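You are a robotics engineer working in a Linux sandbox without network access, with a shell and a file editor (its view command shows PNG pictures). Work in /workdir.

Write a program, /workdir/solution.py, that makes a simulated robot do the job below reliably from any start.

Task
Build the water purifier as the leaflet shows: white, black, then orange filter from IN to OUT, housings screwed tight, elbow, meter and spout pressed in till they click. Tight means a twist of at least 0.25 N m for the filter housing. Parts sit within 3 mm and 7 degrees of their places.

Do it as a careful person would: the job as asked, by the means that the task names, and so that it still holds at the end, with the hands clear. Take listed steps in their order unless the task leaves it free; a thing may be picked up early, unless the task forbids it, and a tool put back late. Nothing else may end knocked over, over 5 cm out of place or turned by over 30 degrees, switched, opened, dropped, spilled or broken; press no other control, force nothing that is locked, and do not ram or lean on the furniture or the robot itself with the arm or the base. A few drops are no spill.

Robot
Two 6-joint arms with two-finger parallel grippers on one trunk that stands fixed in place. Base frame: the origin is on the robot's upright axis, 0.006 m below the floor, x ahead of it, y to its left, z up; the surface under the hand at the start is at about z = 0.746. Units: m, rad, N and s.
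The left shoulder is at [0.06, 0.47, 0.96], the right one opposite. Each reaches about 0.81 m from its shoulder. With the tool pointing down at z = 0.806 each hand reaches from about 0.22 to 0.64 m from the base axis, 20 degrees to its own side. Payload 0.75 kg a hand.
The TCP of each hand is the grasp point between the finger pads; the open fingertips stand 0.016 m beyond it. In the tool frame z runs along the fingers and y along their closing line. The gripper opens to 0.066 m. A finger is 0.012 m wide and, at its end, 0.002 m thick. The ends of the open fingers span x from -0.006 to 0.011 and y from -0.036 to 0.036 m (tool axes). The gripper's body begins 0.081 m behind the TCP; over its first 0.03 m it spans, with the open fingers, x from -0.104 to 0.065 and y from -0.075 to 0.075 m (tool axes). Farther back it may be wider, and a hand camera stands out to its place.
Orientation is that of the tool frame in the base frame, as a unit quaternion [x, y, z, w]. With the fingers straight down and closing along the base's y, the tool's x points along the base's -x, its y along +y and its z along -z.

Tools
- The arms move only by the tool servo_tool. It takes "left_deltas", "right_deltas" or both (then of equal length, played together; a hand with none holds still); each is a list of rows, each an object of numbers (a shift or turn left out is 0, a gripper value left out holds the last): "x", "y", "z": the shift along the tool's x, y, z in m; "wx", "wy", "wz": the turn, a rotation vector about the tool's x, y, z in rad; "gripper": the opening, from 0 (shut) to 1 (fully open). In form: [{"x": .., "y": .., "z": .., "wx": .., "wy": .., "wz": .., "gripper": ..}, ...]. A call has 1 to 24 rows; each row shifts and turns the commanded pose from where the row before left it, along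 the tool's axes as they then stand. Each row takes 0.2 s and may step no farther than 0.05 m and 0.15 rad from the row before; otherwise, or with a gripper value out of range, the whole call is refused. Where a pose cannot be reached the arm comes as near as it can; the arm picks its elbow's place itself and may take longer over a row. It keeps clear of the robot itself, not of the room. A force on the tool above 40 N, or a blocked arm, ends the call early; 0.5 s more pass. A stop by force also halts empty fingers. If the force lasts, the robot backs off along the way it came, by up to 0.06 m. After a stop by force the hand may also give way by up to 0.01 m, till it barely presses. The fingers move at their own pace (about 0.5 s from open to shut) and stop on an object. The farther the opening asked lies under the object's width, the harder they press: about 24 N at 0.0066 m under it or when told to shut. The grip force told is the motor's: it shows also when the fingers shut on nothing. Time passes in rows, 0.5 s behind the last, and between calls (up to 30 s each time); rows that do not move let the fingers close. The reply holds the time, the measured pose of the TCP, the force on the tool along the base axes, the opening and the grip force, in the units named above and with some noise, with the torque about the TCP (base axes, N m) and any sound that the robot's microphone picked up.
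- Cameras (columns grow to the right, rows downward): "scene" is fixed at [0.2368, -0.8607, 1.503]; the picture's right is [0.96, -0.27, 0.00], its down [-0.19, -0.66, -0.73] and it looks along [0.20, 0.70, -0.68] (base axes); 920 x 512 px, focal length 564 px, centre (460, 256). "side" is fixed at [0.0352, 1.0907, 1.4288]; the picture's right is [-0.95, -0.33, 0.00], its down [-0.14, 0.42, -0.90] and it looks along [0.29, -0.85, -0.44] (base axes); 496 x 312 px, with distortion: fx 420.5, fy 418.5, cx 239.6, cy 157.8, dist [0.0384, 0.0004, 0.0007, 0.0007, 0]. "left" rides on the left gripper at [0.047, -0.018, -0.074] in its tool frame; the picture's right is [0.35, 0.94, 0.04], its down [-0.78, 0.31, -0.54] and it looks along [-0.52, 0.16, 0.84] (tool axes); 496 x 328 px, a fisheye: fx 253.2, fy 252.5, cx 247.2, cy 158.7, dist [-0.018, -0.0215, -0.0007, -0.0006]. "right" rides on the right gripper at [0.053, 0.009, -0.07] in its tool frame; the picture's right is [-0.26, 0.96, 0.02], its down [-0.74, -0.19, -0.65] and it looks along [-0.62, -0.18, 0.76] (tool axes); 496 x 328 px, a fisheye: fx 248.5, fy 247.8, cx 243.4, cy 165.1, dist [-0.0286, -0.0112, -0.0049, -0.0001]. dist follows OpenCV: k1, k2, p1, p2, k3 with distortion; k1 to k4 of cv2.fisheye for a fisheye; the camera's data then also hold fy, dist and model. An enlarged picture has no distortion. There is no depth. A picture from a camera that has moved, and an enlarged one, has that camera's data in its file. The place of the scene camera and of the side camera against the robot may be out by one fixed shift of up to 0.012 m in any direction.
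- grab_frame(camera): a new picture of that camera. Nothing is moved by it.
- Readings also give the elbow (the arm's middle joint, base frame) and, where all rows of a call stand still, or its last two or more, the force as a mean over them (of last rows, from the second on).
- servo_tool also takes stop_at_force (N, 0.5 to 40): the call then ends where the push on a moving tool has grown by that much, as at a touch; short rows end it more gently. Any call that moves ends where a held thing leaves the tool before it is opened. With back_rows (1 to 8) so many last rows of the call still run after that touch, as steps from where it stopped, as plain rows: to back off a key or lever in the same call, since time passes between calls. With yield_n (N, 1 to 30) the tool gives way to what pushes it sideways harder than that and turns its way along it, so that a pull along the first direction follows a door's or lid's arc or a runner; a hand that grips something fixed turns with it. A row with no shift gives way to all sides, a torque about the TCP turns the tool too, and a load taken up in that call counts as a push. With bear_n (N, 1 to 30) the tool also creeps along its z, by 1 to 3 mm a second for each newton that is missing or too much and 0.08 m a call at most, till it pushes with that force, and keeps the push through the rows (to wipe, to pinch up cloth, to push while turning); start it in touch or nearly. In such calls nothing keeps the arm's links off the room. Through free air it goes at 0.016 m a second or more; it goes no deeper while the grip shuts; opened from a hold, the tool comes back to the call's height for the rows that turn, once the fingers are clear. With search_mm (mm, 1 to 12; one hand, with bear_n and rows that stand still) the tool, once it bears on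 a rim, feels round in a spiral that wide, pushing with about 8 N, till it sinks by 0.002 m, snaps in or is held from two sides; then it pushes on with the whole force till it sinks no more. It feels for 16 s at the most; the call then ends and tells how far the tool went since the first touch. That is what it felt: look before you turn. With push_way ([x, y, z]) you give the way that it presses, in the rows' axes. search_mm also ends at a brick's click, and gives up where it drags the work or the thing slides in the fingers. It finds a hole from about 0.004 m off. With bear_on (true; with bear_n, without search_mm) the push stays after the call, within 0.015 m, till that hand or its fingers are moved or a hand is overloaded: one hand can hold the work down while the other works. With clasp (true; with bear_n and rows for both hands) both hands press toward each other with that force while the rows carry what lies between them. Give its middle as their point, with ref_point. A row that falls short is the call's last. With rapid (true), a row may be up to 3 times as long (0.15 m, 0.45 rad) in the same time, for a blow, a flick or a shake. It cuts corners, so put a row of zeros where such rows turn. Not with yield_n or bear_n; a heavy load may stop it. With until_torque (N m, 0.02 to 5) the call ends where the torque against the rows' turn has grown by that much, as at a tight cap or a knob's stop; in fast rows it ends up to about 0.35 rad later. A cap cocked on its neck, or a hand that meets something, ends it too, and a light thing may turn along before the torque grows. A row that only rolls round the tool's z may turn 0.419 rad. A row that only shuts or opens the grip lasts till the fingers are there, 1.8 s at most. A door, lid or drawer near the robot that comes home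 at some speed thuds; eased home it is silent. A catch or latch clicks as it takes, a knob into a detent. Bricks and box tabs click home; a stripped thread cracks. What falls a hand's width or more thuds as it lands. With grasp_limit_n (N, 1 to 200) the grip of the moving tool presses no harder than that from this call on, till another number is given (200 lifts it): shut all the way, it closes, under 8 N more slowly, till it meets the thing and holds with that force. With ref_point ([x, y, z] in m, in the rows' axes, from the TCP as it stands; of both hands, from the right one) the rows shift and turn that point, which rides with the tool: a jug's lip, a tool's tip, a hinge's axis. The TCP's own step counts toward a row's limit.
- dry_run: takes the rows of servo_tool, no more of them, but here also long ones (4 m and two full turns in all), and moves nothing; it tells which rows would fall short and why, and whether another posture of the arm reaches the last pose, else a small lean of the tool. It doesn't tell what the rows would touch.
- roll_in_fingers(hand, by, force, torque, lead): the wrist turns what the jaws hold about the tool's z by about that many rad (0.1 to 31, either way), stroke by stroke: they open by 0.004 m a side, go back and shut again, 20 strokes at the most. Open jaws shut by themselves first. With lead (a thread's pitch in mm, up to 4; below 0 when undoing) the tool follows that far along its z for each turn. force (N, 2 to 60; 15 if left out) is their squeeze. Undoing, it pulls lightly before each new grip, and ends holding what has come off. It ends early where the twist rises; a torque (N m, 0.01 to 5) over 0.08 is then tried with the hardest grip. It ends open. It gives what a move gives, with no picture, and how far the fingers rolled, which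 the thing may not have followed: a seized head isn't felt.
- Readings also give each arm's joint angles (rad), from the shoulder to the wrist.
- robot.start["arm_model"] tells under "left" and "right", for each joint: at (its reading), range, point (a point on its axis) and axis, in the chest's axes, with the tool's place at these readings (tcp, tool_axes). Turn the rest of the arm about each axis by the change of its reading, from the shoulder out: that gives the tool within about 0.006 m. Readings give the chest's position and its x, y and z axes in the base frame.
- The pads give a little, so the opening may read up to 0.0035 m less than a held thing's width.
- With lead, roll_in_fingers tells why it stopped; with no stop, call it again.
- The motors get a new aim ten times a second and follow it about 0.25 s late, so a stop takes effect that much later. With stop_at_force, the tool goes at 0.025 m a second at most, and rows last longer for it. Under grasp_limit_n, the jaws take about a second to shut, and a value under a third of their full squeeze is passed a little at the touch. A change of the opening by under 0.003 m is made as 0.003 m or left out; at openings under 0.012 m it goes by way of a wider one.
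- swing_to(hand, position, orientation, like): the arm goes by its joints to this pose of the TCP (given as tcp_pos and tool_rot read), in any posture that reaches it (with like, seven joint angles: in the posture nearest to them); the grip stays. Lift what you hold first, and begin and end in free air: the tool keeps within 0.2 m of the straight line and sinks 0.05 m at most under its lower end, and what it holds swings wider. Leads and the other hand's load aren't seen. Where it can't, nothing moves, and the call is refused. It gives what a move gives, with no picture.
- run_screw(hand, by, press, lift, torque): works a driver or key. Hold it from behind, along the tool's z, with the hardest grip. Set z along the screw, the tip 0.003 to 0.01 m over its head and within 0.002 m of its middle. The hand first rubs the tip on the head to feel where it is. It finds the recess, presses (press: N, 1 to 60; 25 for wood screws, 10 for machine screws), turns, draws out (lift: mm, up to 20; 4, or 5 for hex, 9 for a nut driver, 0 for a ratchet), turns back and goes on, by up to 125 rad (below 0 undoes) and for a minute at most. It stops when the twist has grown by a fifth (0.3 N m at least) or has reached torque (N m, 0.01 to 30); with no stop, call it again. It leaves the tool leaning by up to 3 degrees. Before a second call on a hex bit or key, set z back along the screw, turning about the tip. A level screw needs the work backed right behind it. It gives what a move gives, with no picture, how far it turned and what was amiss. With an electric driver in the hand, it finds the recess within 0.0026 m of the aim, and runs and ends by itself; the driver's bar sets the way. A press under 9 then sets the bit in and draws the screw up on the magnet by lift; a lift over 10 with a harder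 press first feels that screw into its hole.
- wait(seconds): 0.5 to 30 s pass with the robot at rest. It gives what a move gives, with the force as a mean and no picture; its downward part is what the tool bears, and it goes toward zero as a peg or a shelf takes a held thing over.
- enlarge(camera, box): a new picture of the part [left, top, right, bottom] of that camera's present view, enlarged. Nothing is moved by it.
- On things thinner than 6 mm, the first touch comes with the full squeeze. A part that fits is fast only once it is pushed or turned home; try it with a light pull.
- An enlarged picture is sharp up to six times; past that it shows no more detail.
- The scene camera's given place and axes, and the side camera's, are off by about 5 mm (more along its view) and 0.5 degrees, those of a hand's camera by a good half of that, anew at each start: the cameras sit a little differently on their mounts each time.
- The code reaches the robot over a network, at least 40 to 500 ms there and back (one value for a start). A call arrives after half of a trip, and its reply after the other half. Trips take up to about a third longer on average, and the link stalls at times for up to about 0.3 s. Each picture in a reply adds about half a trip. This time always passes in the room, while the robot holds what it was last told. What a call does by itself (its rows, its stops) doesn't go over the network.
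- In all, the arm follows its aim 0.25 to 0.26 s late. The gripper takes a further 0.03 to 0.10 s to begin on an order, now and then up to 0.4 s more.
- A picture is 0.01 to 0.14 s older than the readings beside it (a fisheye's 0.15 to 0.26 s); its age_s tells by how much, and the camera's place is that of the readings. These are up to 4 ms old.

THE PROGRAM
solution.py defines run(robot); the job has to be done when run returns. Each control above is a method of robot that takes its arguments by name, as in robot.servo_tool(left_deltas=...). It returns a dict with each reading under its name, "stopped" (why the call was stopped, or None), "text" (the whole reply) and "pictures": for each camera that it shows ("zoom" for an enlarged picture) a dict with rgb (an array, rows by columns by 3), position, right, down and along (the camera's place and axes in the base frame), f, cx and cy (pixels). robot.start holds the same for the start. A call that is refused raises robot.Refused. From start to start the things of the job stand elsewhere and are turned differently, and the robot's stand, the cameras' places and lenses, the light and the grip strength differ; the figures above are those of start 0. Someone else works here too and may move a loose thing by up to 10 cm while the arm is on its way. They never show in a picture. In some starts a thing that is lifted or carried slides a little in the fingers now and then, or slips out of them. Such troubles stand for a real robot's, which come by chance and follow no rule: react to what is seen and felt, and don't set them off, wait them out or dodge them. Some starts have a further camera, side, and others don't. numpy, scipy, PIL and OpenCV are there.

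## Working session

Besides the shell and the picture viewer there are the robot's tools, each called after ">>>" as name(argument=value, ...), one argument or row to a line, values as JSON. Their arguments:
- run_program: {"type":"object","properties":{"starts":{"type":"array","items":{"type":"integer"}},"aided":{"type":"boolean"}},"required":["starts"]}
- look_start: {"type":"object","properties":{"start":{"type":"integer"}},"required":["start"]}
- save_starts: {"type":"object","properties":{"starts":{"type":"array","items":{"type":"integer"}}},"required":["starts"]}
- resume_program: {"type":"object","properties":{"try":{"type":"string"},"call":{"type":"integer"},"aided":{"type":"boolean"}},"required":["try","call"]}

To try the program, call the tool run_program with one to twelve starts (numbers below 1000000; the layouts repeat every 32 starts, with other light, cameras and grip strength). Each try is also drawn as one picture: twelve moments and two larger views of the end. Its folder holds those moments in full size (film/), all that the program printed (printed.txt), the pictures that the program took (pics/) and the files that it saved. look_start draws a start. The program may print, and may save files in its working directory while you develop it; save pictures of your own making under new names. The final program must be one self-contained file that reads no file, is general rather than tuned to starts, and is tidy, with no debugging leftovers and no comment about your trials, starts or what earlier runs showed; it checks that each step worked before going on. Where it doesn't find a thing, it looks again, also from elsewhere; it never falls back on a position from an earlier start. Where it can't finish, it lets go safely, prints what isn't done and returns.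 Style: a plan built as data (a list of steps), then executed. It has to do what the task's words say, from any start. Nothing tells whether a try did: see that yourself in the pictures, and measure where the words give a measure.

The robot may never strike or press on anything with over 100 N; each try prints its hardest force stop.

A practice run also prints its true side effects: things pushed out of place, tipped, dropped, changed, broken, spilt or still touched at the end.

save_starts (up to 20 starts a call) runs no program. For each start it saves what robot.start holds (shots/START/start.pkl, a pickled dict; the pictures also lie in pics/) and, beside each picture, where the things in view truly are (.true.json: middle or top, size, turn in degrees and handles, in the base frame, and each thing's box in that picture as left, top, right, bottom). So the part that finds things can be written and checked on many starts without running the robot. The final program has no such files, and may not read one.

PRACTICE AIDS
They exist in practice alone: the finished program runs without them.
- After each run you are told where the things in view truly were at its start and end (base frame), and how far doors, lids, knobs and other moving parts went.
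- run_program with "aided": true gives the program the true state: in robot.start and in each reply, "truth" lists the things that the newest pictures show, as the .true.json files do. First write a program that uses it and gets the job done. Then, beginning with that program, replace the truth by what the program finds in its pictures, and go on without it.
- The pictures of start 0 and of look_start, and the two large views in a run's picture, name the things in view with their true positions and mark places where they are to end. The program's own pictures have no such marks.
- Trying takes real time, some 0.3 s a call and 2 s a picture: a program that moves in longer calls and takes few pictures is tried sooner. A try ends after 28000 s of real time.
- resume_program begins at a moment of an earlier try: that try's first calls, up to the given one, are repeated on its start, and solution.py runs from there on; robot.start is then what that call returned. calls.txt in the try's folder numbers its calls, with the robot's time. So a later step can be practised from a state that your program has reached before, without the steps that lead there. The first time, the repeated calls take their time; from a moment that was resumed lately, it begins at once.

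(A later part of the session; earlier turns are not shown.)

```bash
cd /workdir && cat src/e_world.py src/f_arm.py
```

```text
# -------------------------------------------------------------------------------------------------- kinematics

SHOULDERS = {"left": np.array([0.06, 0.47, 0.96]), "right": np.array([0.06, -0.47, 0.96])}
UPPER_ARM, CRANK, FOREARM, HAND_LENGTH = np.hypot(0.06, 0.3), np.arctan2(0.06, 0.3), 0.3, 0.1997
LOWEST = np.array([-2.9, -1.7, CRANK + 0.16, -2.2, 0.22, -2.95])
HIGHEST = np.array([2.9, 1.17, 2.95, 2.2, 2.12, 2.95])


def spin(axis, angles):
    """Rotation matrices about the y axis (1) or the z axis (2)."""
    matrices = np.zeros(np.shape(angles) + (3, 3))
    i, j = (axis + 1) % 3, (axis + 2) % 3
    matrices[..., axis, axis] = 1
    matrices[..., i, i] = matrices[..., j, j] = np.cos(angles)
    matrices[..., j, i] = np.sin(angles)
    matrices[..., i, j] = -np.sin(angles)
    return matrices


def frames(positions, rotations):
    shape = np.broadcast_shapes(positions.shape[:-1], rotations.shape[:-2])
    result = np.zeros(shape + (4, 4))
    result[..., :3, :3], result[..., :3, 3], result[..., 3, 3] = rotations, positions, 1
    return result


def links(side, q):
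    """The tool's frame, the six joint axes and a point on each, for one posture or many."""
    waist = spin(2, q[..., 0])
    forearm = waist @ spin(1, q[..., 1] + q[..., 2])
    rolled = forearm @ spin(2, q[..., 3])
    tool = rolled @ spin(1, q[..., 4]) @ spin(2, q[..., 5])
    shoulder = SHOULDERS[side] + np.zeros(q.shape[:-1] + (3,))
    elbow = shoulder + UPPER_ARM * (waist @ spin(1, q[..., 1] + CRANK))[..., 2]
    wrist = elbow + FOREARM * forearm[..., 2]
    axes = np.stack([waist[..., 2], waist[..., 1], waist[..., 1], forearm[..., 2], rolled[..., 1], tool[..., 2]], -2)
    points = np.stack([shoulder, shoulder, elbow, wrist, wrist, wrist], -2)
    return frames(wrist + HAND_LENGTH * tool[..., 2], tool), axes, points


def tool_at(side, q):
    return links(side, q)[0]


def joint_rates(side, q):
    """The twist of the tool for a turn of each joint."""
    tool, axes, points = links(side, q)
    return np.c_[cross(axes, tool[:3, 3] - points), axes].T


def posture(side, tool):
    """The joint angles for one frame of the tool or many; beyond its reach the arm stands straight."""
    wrist = tool[..., :3, 3] - HAND_LENGTH * tool[..., :3, 2] - SHOULDERS[side]
    out, up = np.hypot(wrist[..., 0], wrist[..., 1]), wrist[..., 2]
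    bend = np.arccos(np.clip((out ** 2 + up ** 2 - UPPER_ARM ** 2 - FOREARM ** 2) / (2 * UPPER_ARM * FOREARM), -1, 1))
    lean = np.arctan2(out, up) - np.arctan2(FOREARM * np.sin(bend), UPPER_ARM + FOREARM * np.cos(bend))
    waist = np.arctan2(wrist[..., 1], wrist[..., 0])
    rest = spin(1, -lean - bend) @ spin(2, -waist) @ tool[..., :3, :3]
    return np.stack([waist, lean - CRANK, bend + CRANK, np.arctan2(rest[..., 1, 2], rest[..., 0, 2]),
                     np.arccos(np.clip(rest[..., 2, 2], -1, 1)), np.arctan2(rest[..., 2, 1], -rest[..., 2, 0])], -1)


# ------------------------------------------------------------------------------------- the estimate of the world

def spreads(shift, angle):
    """A covariance of a twist, from the spread of its shift (mm) and of its turn (degrees), alike or by axis."""
    return np.diag(np.square(np.r_[np.ones(3) * shift * MM, np.ones(3) * angle * DEG]))


def both(rotation):
    return np.kron(np.eye(2), rotation)


class Estimate:
    """A Kalman filter over a tree of frames. Each has six errors: a twist in the axes of its parent."""

    def __init__(self):
        self.frames = []
        self.covariance = np.zeros((0, 0))

    def add(self, frame, doubt):
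        self.frames.append(frame)
        self.covariance = np.pad(self.covariance, (0, 6))
        self.covariance[-6:, -6:] = doubt
        return slice(len(self.covariance) - 6, len(self.covariance))

    def relation(self, frame, base):
        """The frame's pose in the base, and how its twist there follows from the errors."""
        (place, rates), (origin, base_rates) = frame.locate(), base.locate()
        rates = both(origin[:3, :3].T) @ (rates - lever(place[:3, 3] - origin[:3, 3]) @ base_rates)
        return inverse(origin) @ place, rates

    def doubt(self, frame, base):
        place, rates = self.relation(frame, base)
        return place, rates @ self.covariance @ rates.T

    def update(self, measure, noise, gate=np.inf):
        """Takes in a measurement; measure() gives how far the estimate is off it, and the rates of that."""
        miss, rates = measure()
        if miss @ np.linalg.solve(rates @ self.covariance @ rates.T + noise, miss) > gate:
            return False
        moved = np.zeros(len(self.covariance))
        for again in (True, False):
            gain = np.linalg.solve(rates @ self.covariance @ rates.T + noise, rates @ self.covariance).T
            step = gain @ (miss + rates @ moved) - moved
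            for frame in self.frames:
                if step[frame.index].any():
                    frame.correct(step[frame.index])
            moved += step
            if again:
                miss, rates = measure()
        self.covariance -= gain @ (rates @ self.covariance)
        self.covariance = (self.covariance + self.covariance.T) / 2
        return True

    def take_fit(self, frame, camera, fit, gate):
        """Takes in what a fit tells of the frame's pose in the camera."""
        strengths, ways = np.linalg.eigh(fit.information)
        known = strengths > 1
        rows = (ways[:, known] * np.sqrt(strengths[known])).T
        pull = ways[:, known].T @ fit.pull / np.sqrt(strengths[known])
        depth = np.r_[fit.pose[:3, 3] * (0.002 + 0.2 * MM / fit.extent), np.zeros(3)]
        floor = spreads(0.12, 0.12) + np.outer(depth, depth)

        def measure():
            place, rates = self.relation(frame, camera)
            return rows @ twist_between(place, fit.pose) + pull, rows @ rates

        return self.update(measure, np.eye(len(rows)) + rows @ floor @ rows.T, gate)


class Frame:
    """A frame that rides on its parent, or stands in the base frame."""

    def __init__(self, estimate, parent, local, doubt):
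        self.estimate, self.parent, self.local = estimate, parent, local
        self.index = estimate.add(self, doubt)

    @property
    def pose(self):
        return self.parent.pose @ self.local if self.parent else self.local

    def locate(self):
        """The pose, and how its twist follows from the errors."""
        origin, rates = self.parent.locate() if self.parent else (pose(), np.zeros((6, len(self.estimate.covariance))))
        place = origin @ self.local
        rates = lever(place[:3, 3] - origin[:3, 3]) @ rates
        rates[:, self.index] += both(origin[:3, :3])
        return place, rates

    def correct(self, error):
        self.local = nudged(self.local, error)

    def loosen(self, doubt):
        self.estimate.covariance[self.index, self.index] += doubt

    def fade(self, kept):
        self.estimate.covariance[self.index] *= kept
        self.estimate.covariance[:, self.index] *= kept

    def set(self, parent, local, doubt):
        """Forgets what was known and takes this place on the parent."""
        self.parent, self.local = parent, local
        self.fade(0)
        self.loosen(doubt)

    def hand_over(self, parent):
        """Rides on another parent from here on, without moving."""
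        self.local, rates = self.estimate.relation(self, parent)
        self.parent, covariance = parent, self.estimate.covariance
        covariance[self.index] = rates @ covariance
        covariance[:, self.index] = covariance @ rates.T


class Joints:
    """An arm's chain of joints, whose true angles differ from their readings by unknown offsets."""

    def __init__(self, estimate, side):
        self.estimate, self.side = estimate, side
        self.read, self.offsets = np.zeros(6), np.zeros(6)
        self.index = estimate.add(self, np.diag(np.square(np.array([1.2, 1.2, 1.5, 3, 3, 3]) * DEG)))

    @property
    def angles(self):
        return self.read + self.offsets

    @property
    def pose(self):
        return tool_at(self.side, self.angles)

    def locate(self):
        rates = np.zeros((6, len(self.estimate.covariance)))
        rates[:, self.index] = joint_rates(self.side, self.angles)
        return self.pose, rates

    def correct(self, error):
        self.offsets = self.offsets + error

# -------------------------------------------------------------------------------------------------------- arms

FULL_OPENING = 66 * MM
SLACK = spreads(0.4, 0.15)
FRICTION = np.array([2, 12.5, 8, 2.5, 4, 2.5]) * 1e-3
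STIFFNESS = np.array([100.0, 260, 230, 75, 50, 15])
JITTER = spreads(0.6, 0.16)
ROW_KEYS = ("x", "y", "z", "wx", "wy", "wz")
# Balls that cover the gripper's body: x, y, z and radius in the tool's frame, in mm.
BODY = np.array([(x, y, -97, 18) for x in (-19, 19) for y in (-30, 0, 30)]
                + [(x, y, -96, 17) for x in (-10, 10) for y in (-60, 60)]
                + [(0, 0, -130, 32), (0, 0, -165, 32), (0, 0, -200, 38), (-42, 0, -122, 18)]
                + [(x, y, z, 17) for x, z in ((-66, -108), (-88, -98), (-78, -126), (-97, -114)) for y in (-9, 9)])


def sag(side, q):
    """By how much the motors' aims must lie off a posture to bear the arm's weight."""
    tool, axes, points = links(side, q)
    middle = tool[..., None, :3, 3] - 0.1 * tool[..., None, :3, 2]
    lags = (axes * cross(middle - points, Z)).sum(-1) * (0, 0.026, 0.024, 0.11, 0.06, 0)
    lags[..., 1] += 0.04 * (axes[..., 1, :] * cross(points[..., 2, :] - points[..., 1, :], Z)).sum(-1)
    return lags


def finger_balls(opening):
    """Balls that cover both fingers: points near the tips, larger ones behind."""
    balls = []
    for back in (0, 4, 9, 15, 22, 31):
        near, far, thick = 8.45 + 0.2 * back, -1.55 - 0.365 * back, 1.4 + 0.45 * back
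        balls += [(x, y, 16.3 - back, 0) for x, y in ((near, 0.1 * back), (far, 0.1 * back), (near, thick),
                                                      (far, 0.6 * thick), ((near + far) / 2, 0.1 * back))]
    balls += [(-11, 10, -25, 6), (10, 13, -25, 8), (-13, 13, -40, 8), (11, 17, -40, 10), (-9, 17, -62, 13),
              (9, 17, -62, 13)]
    balls = np.array(balls) * MM + (0, opening / 2, 0, 0)
    return np.vstack([balls, balls * (1, -1, 1, 1)])


def step_size(a, b):
    """The size of the steps between frames, in rows at full pace."""
    cosine = ((a[..., :3, :3] * b[..., :3, :3]).sum((-1, -2)) - 1) / 2
    return np.maximum(np.linalg.norm(a[..., :3, 3] - b[..., :3, 3], axis=-1) / 0.048,
                      np.arccos(np.clip(cosine, -1, 1)) / 0.145)


class Drive:
    """Learns how far an arm's joints trail their aims, and aims so that they arrive."""

    def __init__(self, side, q):
        self.side = side
        self.command = tool_at(side, q + sag(side, q))
        self.bias, self.friction, self.way = np.zeros(6), FRICTION.copy(), np.zeros(6)
        self.covariance = np.diag(np.square(np.r_[np.full(6, 3e-3), 0.25 * FRICTION, np.zeros(6)]))
        self.lose_command(q)

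    def lose_command(self, q):
        """The commanded pose is known only roughly, as at the start or after a stop."""
        self.command, self.way = tool_at(self.side, q + sag(self.side, q)), np.zeros(6)
        to_origin = lever(-self.command[:3, 3])
        self.covariance[12:, 12:] += to_origin @ spreads(6, 1) @ to_origin.T

    def rows(self, q, path, push):
        """The rows that take the joints from q through the postures, with a push of the tool at the end."""
        rows = []
        for before, goal in zip([q] + list(path), path):
            self.way = np.where(np.abs(goal - before) > 0.7e-3, np.sign(goal - before), self.way)
            aim = goal + sag(self.side, goal) + self.bias + self.friction * self.way
            target = tool_at(self.side, aim + joint_rates(self.side, goal).T @ push / STIFFNESS)
            twist, count = twist_between(self.command, target), int(step_size(self.command, target)) + 1
            for _ in range(count):
                local = both(self.command[:3, :3].T) @ twist / count
                rows.append(dict(zip(ROW_KEYS, local.round(6).tolist())))
                self.command = nudged(self.command, twist / count)
        return rows

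    def learn(self, q, travel):
        """Takes in where the joints came to rest in free air, after so much travel."""
        self.covariance[:6, :6] += np.diag(np.square(1e-3 * np.array([1, 3, 2.5, 2, 2, 1.5]))) * min(0.03 + travel, 1)
        rates = joint_rates(self.side, q)
        miss = twist_between(tool_at(self.side, q + sag(self.side, q) + self.bias + self.friction * self.way),
                             self.command)
        slopes = np.c_[rates, rates * self.way, -lever(self.command[:3, 3])]
        noise = JITTER + rates @ np.diag(np.square(self.friction * (1.12 - np.abs(self.way)))) @ rates.T
        gain = np.linalg.solve(slopes @ self.covariance @ slopes.T + noise, slopes @ self.covariance).T
        step = gain @ miss
        self.covariance -= gain @ slopes @ self.covariance
        self.bias += step[:6]
        self.friction = np.clip(self.friction + step[6:12], 0.3 * FRICTION, 2.5 * FRICTION)
        self.command = nudged(self.command, step[12:], np.zeros(3))


class Arm:
    """One arm. Its postures are the true joint angles, as far as they are known."""

    def __init__(self, estimate, side, start):
        self.side, self.load, self.opening = side, None, FULL_OPENING
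        self.joints = Joints(estimate, side)
        self.wrist = Frame(estimate, self.joints, pose(), SLACK)
        self.hand = Frame(estimate, self.wrist, pose(), spreads(0.5, 0.2))
        tool = self.tool_in(start)
        self.joints.read = posture(side, tool)
        self.mount = inverse(tool) @ picture_pose(start["pictures"][side])
        self.camera = Frame(estimate, self.wrist, self.mount, spreads(3.5, 0.4))
        self.drive = Drive(side, self.joints.read)
        lens = self.mount[:3, 3] - 0.009 * self.mount[:3, 2]
        self.body = np.vstack([BODY * MM, np.r_[lens, 0.016], np.r_[lens * (0.65, 1, 1.15), 0.012]])

    @property
    def q(self):
        return self.joints.angles

    def tool_in(self, reply):
        return pose(reply[f"{self.side}_tcp_pos"], Rotation.from_quat(reply[f"{self.side}_tool_rot"]).as_matrix())

    def read(self, tool):
        """Takes in a reading of the tool's pose; what was learnt of the arm's slack holds only nearby."""
        q = posture(self.side, tool)
        kept = np.exp(-np.abs(q - self.joints.read).sum() / 0.8)
        self.joints.read = q
        self.wrist.local = nudged(pose(), kept * twist_between(pose(), self.wrist.local))
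        self.wrist.fade(kept)
        self.wrist.loosen((1 - kept ** 2) * SLACK)

    def posture(self, hand):
        return posture(self.side, hand @ inverse(self.wrist.local @ self.hand.local))

    def hand_at(self, q):
        return tool_at(self.side, q) @ self.wrist.local @ self.hand.local

    def balls(self, q, opening, load=None):
        """The middles of balls that cover the forearm, the gripper and points of a load, and their radii."""
        tool, _, points = links(self.side, q)
        local = np.vstack([finger_balls(opening), self.body] + ([] if load is None else [np.c_[load, 0 * load[:, 0]]]))
        middles = local[:, :3] @ np.swapaxes(tool[..., :3, :3], -1, -2) + tool[..., None, :3, 3]
        shares = np.linspace(0.15, 1, 6)[:, None]
        forearm = points[..., None, 3, :] * (1 - shares) + points[..., None, 2, :] * shares
        return np.concatenate([middles, forearm], -2), np.r_[local[:, 3], np.full(len(shares), 0.036)]

    def screens(self, own_view):
        """The shapes with which the arm hides things, and their poses."""
        screens = [(fingers_shape(round(self.opening / MM)), self.hand.pose)]
        if not own_view:
            tool, _, points = links(self.side, self.q)
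            bulk = Shape()
            bulk.rod(points[1] / MM - 200 * Z, points[1] / MM, 60)
            for a, b in zip(points[1:4], [*points[2:4], apply(tool, -0.1 * Z)]):
                bulk.rod(a / MM, b / MM, 34)
            for box in (((-30, 30), (-75, 75), (-112, -81)), ((-105, -30), (-24, 24), (-135, -88)),
                        ((-20, 20), (-55, 55), (-81, -40)), ((20, 68), (-22, 22), (-95, -68))):
                bulk.hull(apply(tool, np.array(list(itertools.product(*box))) * MM) / MM)
            screens.append((bulk, pose()))
        return screens
```

```bash
cd /workdir && cat tools/lib.py tools/replay.py src/exp_base.py; ls runs runs/*; cat start0/pics/000_scene.true.json 2>/dev/null | head -c 1500; ls shots/0 shots/0/pics
```

```text
import os; os.environ['OMP_NUM_THREADS']='1'; os.environ['OPENBLAS_NUM_THREADS']='1'
import sys,pickle,time,glob,json
for _f in LIB if 'LIB' in globals() else sorted(glob.glob('/workdir/src/[a-z]_*.py')): exec(compile(open(_f).read(),_f,'exec'))
np.set_printoptions(precision=2,suppress=True,linewidth=200)
def load(run): return pickle.load(open(f'/workdir/runs/{run}/log.pkl','rb'))
def save(im,name='a'): cv2.imwrite(f'/workdir/v/{name}.png',np.ascontiguousarray(im[...,::-1]))
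def tile(ims,cols):
    h=max(i.shape[0] for i in ims);w=max(i.shape[1] for i in ims); M=np.zeros((h*((len(ims)+cols-1)//cols),w*cols,3),np.uint8)
    for k,i in enumerate(ims): M[k//cols*h:k//cols*h+i.shape[0],k%cols*w:k%cols*w+i.shape[1]]=i
    return M
def draw(v,items,size=300,text='',crop=True,rgb=None):
    # items: list of (shape,place,screens)
    ss=[v.sight(*it) for it in items]; px=np.vstack([s.pixels for s in ss]); src=v.image.clip(0,255).astype(np.uint8) if rgb is None else rgb
    if crop and len(px): lo,hi=px.min(0),px.max(0); c=(lo+hi)/2; r=(hi-lo).max()*.6+6; w=h=size
    else: c=v.size/2; r=v.size.max()/2; w=size; h=int(size*v.size[1]/v.size.max())
    k=size/(2*r); off=np.array([w,h])/2-k*c
    im=cv2.warpAffine(src,np.array([[k,0,off[0]],[0,k,off[1]]]),(w,h),flags=cv2.INTER_CUBIC)
    for x,y in np.round(px*k+off).astype(int):
        if 0<=x<w-1 and 0<=y<h: im[y,x]=(255,0,255); im[y,x+1]=(255,255,0)
    for i,t in enumerate(text.split('\n')): cv2.putText(im,t,(2,12+12*i),0,.4,(0,255,255),1)
    return im
exec(open('/workdir/tools/lib.py').read()); exec(open('/workdir/tools/models1.py').read())
NAMES={'sealing ring':'ring','white filter':'white','black filter':'black','orange filter':'orange','filter plug':'plug','inlet strainer':'strainer','flow restrictor':'restrictor','filter housing':'housing','inlet elbow':'elbow','pressure meter':'meter'}
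def shape_of(k): return m_filter(MOD['filter'][1],k) if k in('white','black','orange') else mk(k)
def sweep(v,cam,shape,base,xs,ys,yaws,step,span=.15,top=3):
    inv=inverse(cam); out=[]; g=np.arange(-span/2+step/2,span/2,step); cells=np.stack(np.meshgrid(g,g,[0]),-1).reshape(-1,3)
    for x in np.arange(xs[0]+span/2,xs[1]+span/2,span):
        for y in np.arange(ys[0]+span/2,ys[1]+span/2,span):
            for a in yaws:
                P=pose((x,y,0),turn(Z*a))@base; s=v.sight(shape,inv@P)
                if s.share<.5: continue
                sc=v.search(s,cells@inv[:3,:3].T,step,.2); i=sc.argmax(); out.append((sc[i],shifted(P,cells[i])))
    out.sort(key=lambda t:-t[0]); return out[:top]
class R:
    def __init__(s,L):
        s.L=L; r=L[0]['r']; s.truth=r['truth']; E=s.E=Estimate(); s.cams={}; s.J={}; s.hand={}; s.mount={}; s.op={}
        s.table=Frame(E,None,pose((0,0,.742)),spreads(np.array([0,0,10]),0))
        for n,c in r['pictures'].items():
            if n in HANDS:
                am=r['arm_model'][n]; T=pose(np.add(am['tcp'],(0,0,.96)),np.array(am['tool_axes']).T); u,_,vt=np.linalg.svd(T[:3,:3]); T[:3,:3]=u@vt
                s.J[n]=Joints(E,n); s.J[n].read=posture(n,T); s.hand[n]=Frame(E,s.J[n],pose(),spreads(.4,.15)); s.mount[n]=inverse(T)@picture_pose(c)
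                s.cams[n]=Frame(E,s.hand[n],s.mount[n].copy(),spreads(3.5,.4)); s.op[n]=66
            else: s.cams[n]=Frame(E,None,picture_pose(c),spreads(10,.6))
        s.things={}; s.shape={}; s.obs=[]
    def view(s,e):
        n=e['k']['camera']; c=e['r']['pictures']['zoom']; v=View(c,s.cams[n])
        for h in HANDS:
            s.op[h]=e['last'][h+'_opening']*1000
        if n in HANDS:
            q=posture(n,picture_pose(c)@inverse(s.mount[n])); d=np.abs(q-s.J[n].read).sum(); s.J[n].read=q; k=np.exp(-d/1.); H=s.hand[n]
            H.local=nudged(pose(),k*twist_between(pose(),H.local)); H.fade(k); H.loosen((1-k*k)*spreads(.4,.15))
        v.name=n; return v
    def screens(s,v,but):
        inv=inverse(v.camera.pose); out=[(s.shape[k],inv@t.pose) for k,t in s.things.items() if k!=but]
        if v.name in HANDS: out.append((m_fingers(PF,s.op[v.name]),inv@s.hand[v.name].pose))
        return out
    def add(s,key,kind,P,doubt):
        s.things[key]=Frame(s.E,s.table,inverse(s.table.pose)@P,doubt); s.shape[key]=shape_of(kind)
    def see(s,v,key,least=.4,idx=None):
        t=s.things[key]; P,D=s.E.doubt(t,v.camera); sh=s.shape[key]
        if not v.shows(apply(P,sh.bounds[0]),-sh.bounds[1]*v.focal/max(P[2,3],.05)*.7): return None
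        sc=s.screens(v,key); f=v.find(sh,P,D,sc)
        if f is None: return None
        ok=quality(f)>least and f.seen_share>(.04 if key=='manifold' else .5) and s.E.take_fit(t,v.camera,f,40)
        s.obs.append(dict(key=key,idx=idx,fit=f,ok=ok,sc=sc,cam=v.name,miss=twist_between(P,f.pose),q=s.J[v.name].read.copy() if v.name in HANDS else None)); return f,ok
    def first(s,v):
        sh=mk('manifold'); c=sweep(v,v.camera.pose,sh,pose((0,0,.742+.030)),(.35,.8),(-.45,.45),np.arange(-30,31,6)*DEG,.008); best=None
        for sc,P in c:
            rel=inverse(v.camera.pose)@P; f=v.fit(sh,rel,rel,spreads(20,3),(),.01)
            if f and(best is None or quality(f)>quality(best[0])): best=f,P
        s.add('manifold','manifold',best[1],spreads(np.array([30,30,.2]),np.array([.02,.02,6]))); print('manifold',[round(x[0],2) for x in c],quality(best[0]),best[1][:3,3]*1000)
        s.E.take_fit(s.things['manifold'],v.camera,best[0],1e9)
    def truths(s):
        z=s.table.pose[2,3]
        for i,t in enumerate(s.truth):
            k=NAMES[t['name']]; c=np.array(t['centre']); 
            if k in('housing','elbow'): continue
            s.add(f'{k}{i}',k,pose((c[0],c[1],z+(.014 if k=='ring' else 0))),spreads(np.array([4,4,.7 if k=='ring' else .1]),.1))
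def bundle(build,par,free,obs,sched=(3,2,1.5,1.2,1,1,1),psd=2.):
    for sig in sched:
        sh=build(par); dsh=[build({**par,k:par[k]+1e-4}) for k in free]; m=len(free); A=np.eye(m)/psd**2; B=np.zeros(m); keep=[]; res=[]
        for o in obs:
            v,rel=o['v'],o['rel']; s=v.sight(sh,rel,o['sc'])
            if len(s.points)<10: continue
            eye=inverse(rel)[:3,3]; P0=apply(rel,sh.outline(eye)); idx=np.array([np.abs(P0-p).sum(1).argmin() for p in s.points])
            Js=np.array([((v.project(apply(rel,s2.outline(eye)[idx]))-s.pixels)*s.normals).sum(1)/1e-4 if len(s2.edges)==len(sh.edges) else np.zeros(len(idx)) for s2 in dsh]).T
            d,w=v.match(s,sig*o.get('k',1)); J=v.slopes(s,rel[:3,3]); ww=w*s.weights/(1+(d/(sig*.6*o.get('k',1)))**2)**2
            Hpp=J.T@(J*ww[:,None])+o['info']; Hps=J.T@(Js*ww[:,None]); gp=J.T@(ww*d)+o['info']@twist_between(rel,o['rel0'])
            Hi=np.linalg.inv(Hpp); A+=Js.T@(Js*ww[:,None])-Hps.T@Hi@Hps; B+=Js.T@(ww*d)-Hps.T@Hi@gp; keep.append((o,Hi,Hps,gp))
            o['q']=float((s.weights*(w>.1)*(np.abs(d)<1)).sum()/s.weights.sum()); res.append(np.sqrt((ww*d*d).sum()/ww.sum()))
        x=np.linalg.solve(A,B)
        for o,Hi,Hps,gp in keep: o['rel']=nudged(o['rel'],Hi@(gp-Hps@x))
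        par={**par,**{k:par[k]+e for k,e in zip(free,x)}}
    sd=np.sqrt(np.diag(np.linalg.inv(A)))*.6
    print('n %d rms %.2f q %.2f'%(len(obs),np.mean(res),np.mean([o.get('q',0) for o in obs])),', '.join('%s=%.2f(%.2f)'%(k,par[k],e) for k,e in zip(free,sd)))
    return par
def lowest(sh,Rm):
    u=Rm[2]; r=sh.rods; ax=unit(r[:,3:6]-r[:,:3]); return (np.minimum(r[:,:3]@u,r[:,3:6]@u)-r[:,6]*np.sqrt(1-np.minimum((ax@u)**2,1))).min()
def lying(sh,down):
    Rm=turn_onto(unit(down),-Z); c=Rm@sh.bounds[0]; return pose((-c[0],-c[1],-lowest(sh,Rm)),Rm)
def detect(W,key,kind,c,bases,doubt,views,rad=.03,yaws=np.arange(0,360,10)*DEG,step=.002):
    sh=shape_of(kind); best=None; z=W.table.pose[2,3]
    for e in views:
        v=W.view(e); cam=v.camera.pose; inv=inverse(cam)
        if not v.shows(apply(inv,np.array([c[0],c[1],z+.02])),40): continue
        for b in bases:
            for sc,P in sweep(v,cam,sh,shifted(b,(0,0,z)),(c[0]-rad,c[0]+rad),(c[1]-rad,c[1]+rad),yaws,step,2*rad-1e-6):
                if best is None or sc>best[0]: best=sc,P
    print(key,'%.2f'%best[0],best[1][:3,3]*1000,'%.0f'%(yaw_of(best[1][:3,0])/DEG)); W.add(key,kind,best[1],doubt)
def process(run):
    L=load(run); W=R(L); pics=[(i,e) for i,e in enumerate(L) if e['name']=='enlarge' and e['tag'] not in('leaf','fing')]
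    v=View(L[0]['r']['pictures']['scene'],W.cams['scene']); v.name='scene'; W.first(v)
    for i,e in pics:
        if e['tag'] in('cal','man','boss','in','out','met'): W.see(W.view(e),'manifold',idx=i,least=.55)
    W.truths(); cal=[e for i,e in pics if e['tag']=='cal']; M=W.things['manifold'].pose; ym=yaw_of(M[:3,0])
    for i,t in enumerate(W.truth):
        k=NAMES[t['name']]
        if k=='housing': detect(W,f'{k}{i}',k,t['centre'],[lying(mk(k),X)],spreads(np.array([4,4,.3]),np.array([.3,.3,5])),cal,.015,step=.003)
        if k=='elbow': detect(W,f'{k}{i}',k,t['centre'],[lying(mk(k),(0,g,.07)) for g in(1,-1)],spreads(np.array([4,4,2]),np.array([3,3,5])),cal,.02)
    rc=np.mean([t['centre'] for t in W.truth if t['name']=='sealing ring'],0)
    detect(W,'rack','rack',rc,[pose()],spreads(np.array([4,4,.1]),np.array([.1,.1,3])),cal,.01,ym+np.arange(-15,16,2)*DEG)
    detect(W,'holder','holder',apply(M,np.array([-.12,.32,0])),[pose()],spreads(np.array([4,4,.1]),np.array([.1,.1,3])),cal,.07,ym+np.arange(-20,21,4)*DEG,.003)
    for i,e in pics:
        if e['tag']=='cal': W.see(W.view(e),'holder',idx=i,least=.45)
    W.add('spout','spout',W.things['holder'].pose@pose((0,-.06,.007),turn(Z*np.pi)@turn(Y*2*DEG)),spreads(np.array([.7,.7,.1]),np.array([2,2,5])))
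    for i,e in pics:
        v=W.view(e)
        for k in W.things: W.see(v,k,idx=i,least=.45)
    return W
def final_obs(W,keys,minscale=1.0):
    out=[]
    for o in W.obs:
        if o['key'].rstrip('0123456789') in keys and quality(o['fit'])>.45 and o['fit'].seen_share>(.05 if o['key']=='manifold' else .6):
            v=W.view(W.L[o['idx']]); rel=inverse(v.camera.pose)@W.things[o['key']].pose; scale=v.focal/rel[2,3]/1000
            if scale<minscale: continue
            ray=turn_onto(Z,unit(rel[:3,3])); D=spreads(np.array([1,1,.5 if v.name in HANDS else 3]),.15); D[:3,:3]=ray@D[:3,:3]@ray.T
            out.append(dict(v=v,rel=o['fit'].pose,rel0=rel,info=np.linalg.inv(D)*4,sc=o['sc'],key=o['key'],scale=scale,k=max(1,scale/3)))
    return out
def rect(v,P,w,h,k):
    # plane = P's x (right), y (up), mm
    u,t=np.meshgrid(np.arange(w[0],w[1],1/k),np.arange(h[1],h[0],-1/k)); pts=apply(inverse(v.camera.pose)@P,np.stack([u,t,0*u],-1)*MM)
    im=sample(v.image,v.project(pts)).clip(0,255).astype(np.uint8); g=20 if k>1.5 else 50
    for a in range(-1000,1000,g):
        x=int((a-w[0])*k); y=int((h[1]-a)*k)
        if 0<=x<im.shape[1]: im[::6,x]=(0,255,255); cv2.putText(im,str(a),(x,10),0,.3,(255,255,0),1)
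        if 0<=y<im.shape[0]: im[y,::6]=(0,255,255); cv2.putText(im,str(a),(0,y),0,.3,(255,255,0),1)
    return im
import numpy as np, pickle, time, cv2, os
from scipy.spatial.transform import Rotation as Rot
np.set_printoptions(precision=4,suppress=True,linewidth=200)
def rz(a): c,s=np.cos(a),np.sin(a); return np.array([[c,-s,0],[s,c,0],[0,0,1.]])
def ry(a): c,s=np.cos(a),np.sin(a); return np.array([[c,0,s],[0,1.,0],[-s,0,c]])
def rx(a): c,s=np.cos(a),np.sin(a); return np.array([[1.,0,0],[0,c,-s],[0,s,c]])
SH={'left':np.array([.06,.47,.96]),'right':np.array([.06,-.47,.96])}
D=np.pi/180
def ori(psi,th,phi=0): return rz(psi)@ry(np.pi-th)@rz(phi)
def heading(h,p): return np.arctan2(p[1]-SH[h][1],p[0]-SH[h][0])
def reach(h,p,R): return np.linalg.norm(p-R[:,2]*.1997-SH[h])
def proj(c,P):
    d=np.atleast_2d(P)-c['position']; x,y,z=d@c['right'],d@c['down'],d@c['along']
    if c.get('model')=='fisheye':
        r=np.hypot(x,y); t=np.arctan2(r,z); k=c['dist']; td=t*(1+k[0]*t**2+k[1]*t**4+k[2]*t**6+k[3]*t**8); x,y=x*td/r,y*td/r
    else:
        x,y=x/z,y/z
        if c.get('model')=='radial':
            k=c['dist'];r2=x*x+y*y;g=1+k[0]*r2+k[1]*r2*r2; x,y=x*g,y*g
    return np.c_[c['cx']+c['f']*x,c['cy']+c.get('fy',c['f'])*y]
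class X:
    def __init__(s,robot):
        s.r=robot; s.last=robot.start; s.log=[]; s.tag=''
        s.cmd={h:s.pose(h) for h in SH}; s.cams=dict(robot.start['pictures'])
        s.mount={}
        for h in SH:
            p,R=s.pose(h);c=s.cams[h]
            s.mount[h]={k:R.T@(c[k]-(p if k=='position' else 0)) for k in('position','right','down','along')}
        s.log.append(dict(name='start',tag='',r=dict(robot.start)))
    def pose(s,h): return np.array(s.last[h+'_tcp_pos']),Rot.from_quat(s.last[h+'_tool_rot']).as_matrix()
    def call(s,name,**k):
        r=getattr(s.r,name)(**k)
        if 'time' in r: s.last=r
        s.log.append(dict(name=name,tag=s.tag,k=k,r=r,cmd=dict(s.cmd),last={a:b for a,b in s.last.items() if a not in('pictures','text')}))
        return r
    def swing(s,h,p,R):
        s.cmd[h]=(np.array(p),R)
        return s.call('swing_to',hand=h,position=list(map(float,p)),orientation=list(map(float,Rot.from_matrix(R).as_quat())))
    def rows(s,h,way,step=.03,turn=.12):
        p0,R0=s.cmd[h]; rows=[]
        for p,R in way:
            w=Rot.from_matrix(R0.T@R).as_rotvec(); n=max(1,int(np.ceil(max(np.linalg.norm(p-p0)/step,np.linalg.norm(w)/turn))))
            for i in range(n):
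                d=(R0@Rot.from_rotvec(w*i/n).as_matrix()).T@(p-p0)/n
                rows.append(dict(zip(('x','y','z','wx','wy','wz'),map(float,np.r_[d,w/n]))))
            p0,R0=p,R
        s.cmd[h]=(np.array(p0),R0)
        return rows
    def move(s,h,p,R=None,step=.03,turn=.12,tail=0,**k):
        R=s.cmd[h][1] if R is None else R
        rows=s.rows(h,[(np.array(p),R)],step,turn)+[{}]*tail
        for i in range(0,len(rows),24):
            r=s.call('servo_tool',**{h+'_deltas':rows[i:i+24]},**k)
            if r['stopped']: s.cmd[h]=s.pose(h); break
        return r
    def grip(s,h,w,**k): return s.call('servo_tool',**{h+'_deltas':[{'gripper':min(1,w/.066)}]},**k)
    def cam(s,n):
        if n not in SH: return s.cams[n]
        p,R=s.pose(n); c=dict(s.cams[n]); c.update({k:R@v+(p if k=='position' else 0) for k,v in s.mount[n].items()}); return c
    def zoom(s,n,P,rad):
        c=s.cam(n); uv=proj(c,P)[0]; r=rad/np.linalg.norm(P-c['position'])*c['f']; H,W=c['rgb'].shape[:2]
        b=[max(0,uv[0]-r),max(0,uv[1]-r),min(W,uv[0]+r),min(H,uv[1]+r)]
        if b[2]-b[0]<12 or b[3]-b[1]<12: return None
        return s.call('enlarge',camera=n,box=[int(v) for v in b])
    def park(s):
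        s.swing('right',[.2,-.7,1.1],ori(-60*D,0)); s.swing('left',[.2,.7,1.1],ori(60*D,0))
    def save(s): pickle.dump(s.log,open('log.pkl','wb'))
runs:
001_start0
003_start0
003_start1
003_start2
003_start3
004_start0
004_start7
004_start9
005_start0
005_start7
006_start0
006_start7

runs/001_start0:
calls.txt
film
film.png
pics
printed.txt
solution.py

runs/003_start0:
calls.txt
film
film.png
pics
printed.txt
solution.py

runs/003_start1:
calls.txt
film
film.png
pics
printed.txt
solution.py

runs/003_start2:
calls.txt
film
film.png
pics
printed.txt
solution.py

runs/003_start3:
calls.txt
film
film.png
pics
printed.txt
solution.py

runs/004_start0:
calls.txt
film
film.png
log.pkl
pics
printed.txt
solution.py

runs/004_start7:
calls.txt
film
film.png
log.pkl
pics
printed.txt
solution.py

runs/004_start9:
calls.txt
film
film.png
log.pkl
pics
printed.txt
solution.py

runs/005_start0:
calls.txt
film
film.png
log.pkl
pics
printed.txt
solution.py

runs/005_start7:
calls.txt
film
film.png
log.pkl
pics
printed.txt
solution.py

runs/006_start0:
calls.txt
film
film.png
log.pkl
pics
printed.txt
solution.py

runs/006_start7:
calls.txt
film
film.png
log.pkl
pics
printed.txt
solution.py
shots/0:
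pics
start.pkl

shots/0/pics:
000_left.json
000_left.png
000_left.true.json
000_right.json
000_right.png
000_right.true.json
000_scene.json
000_scene.png
000_scene.true.json
000_side.json
000_side.png
000_side.true.json
```

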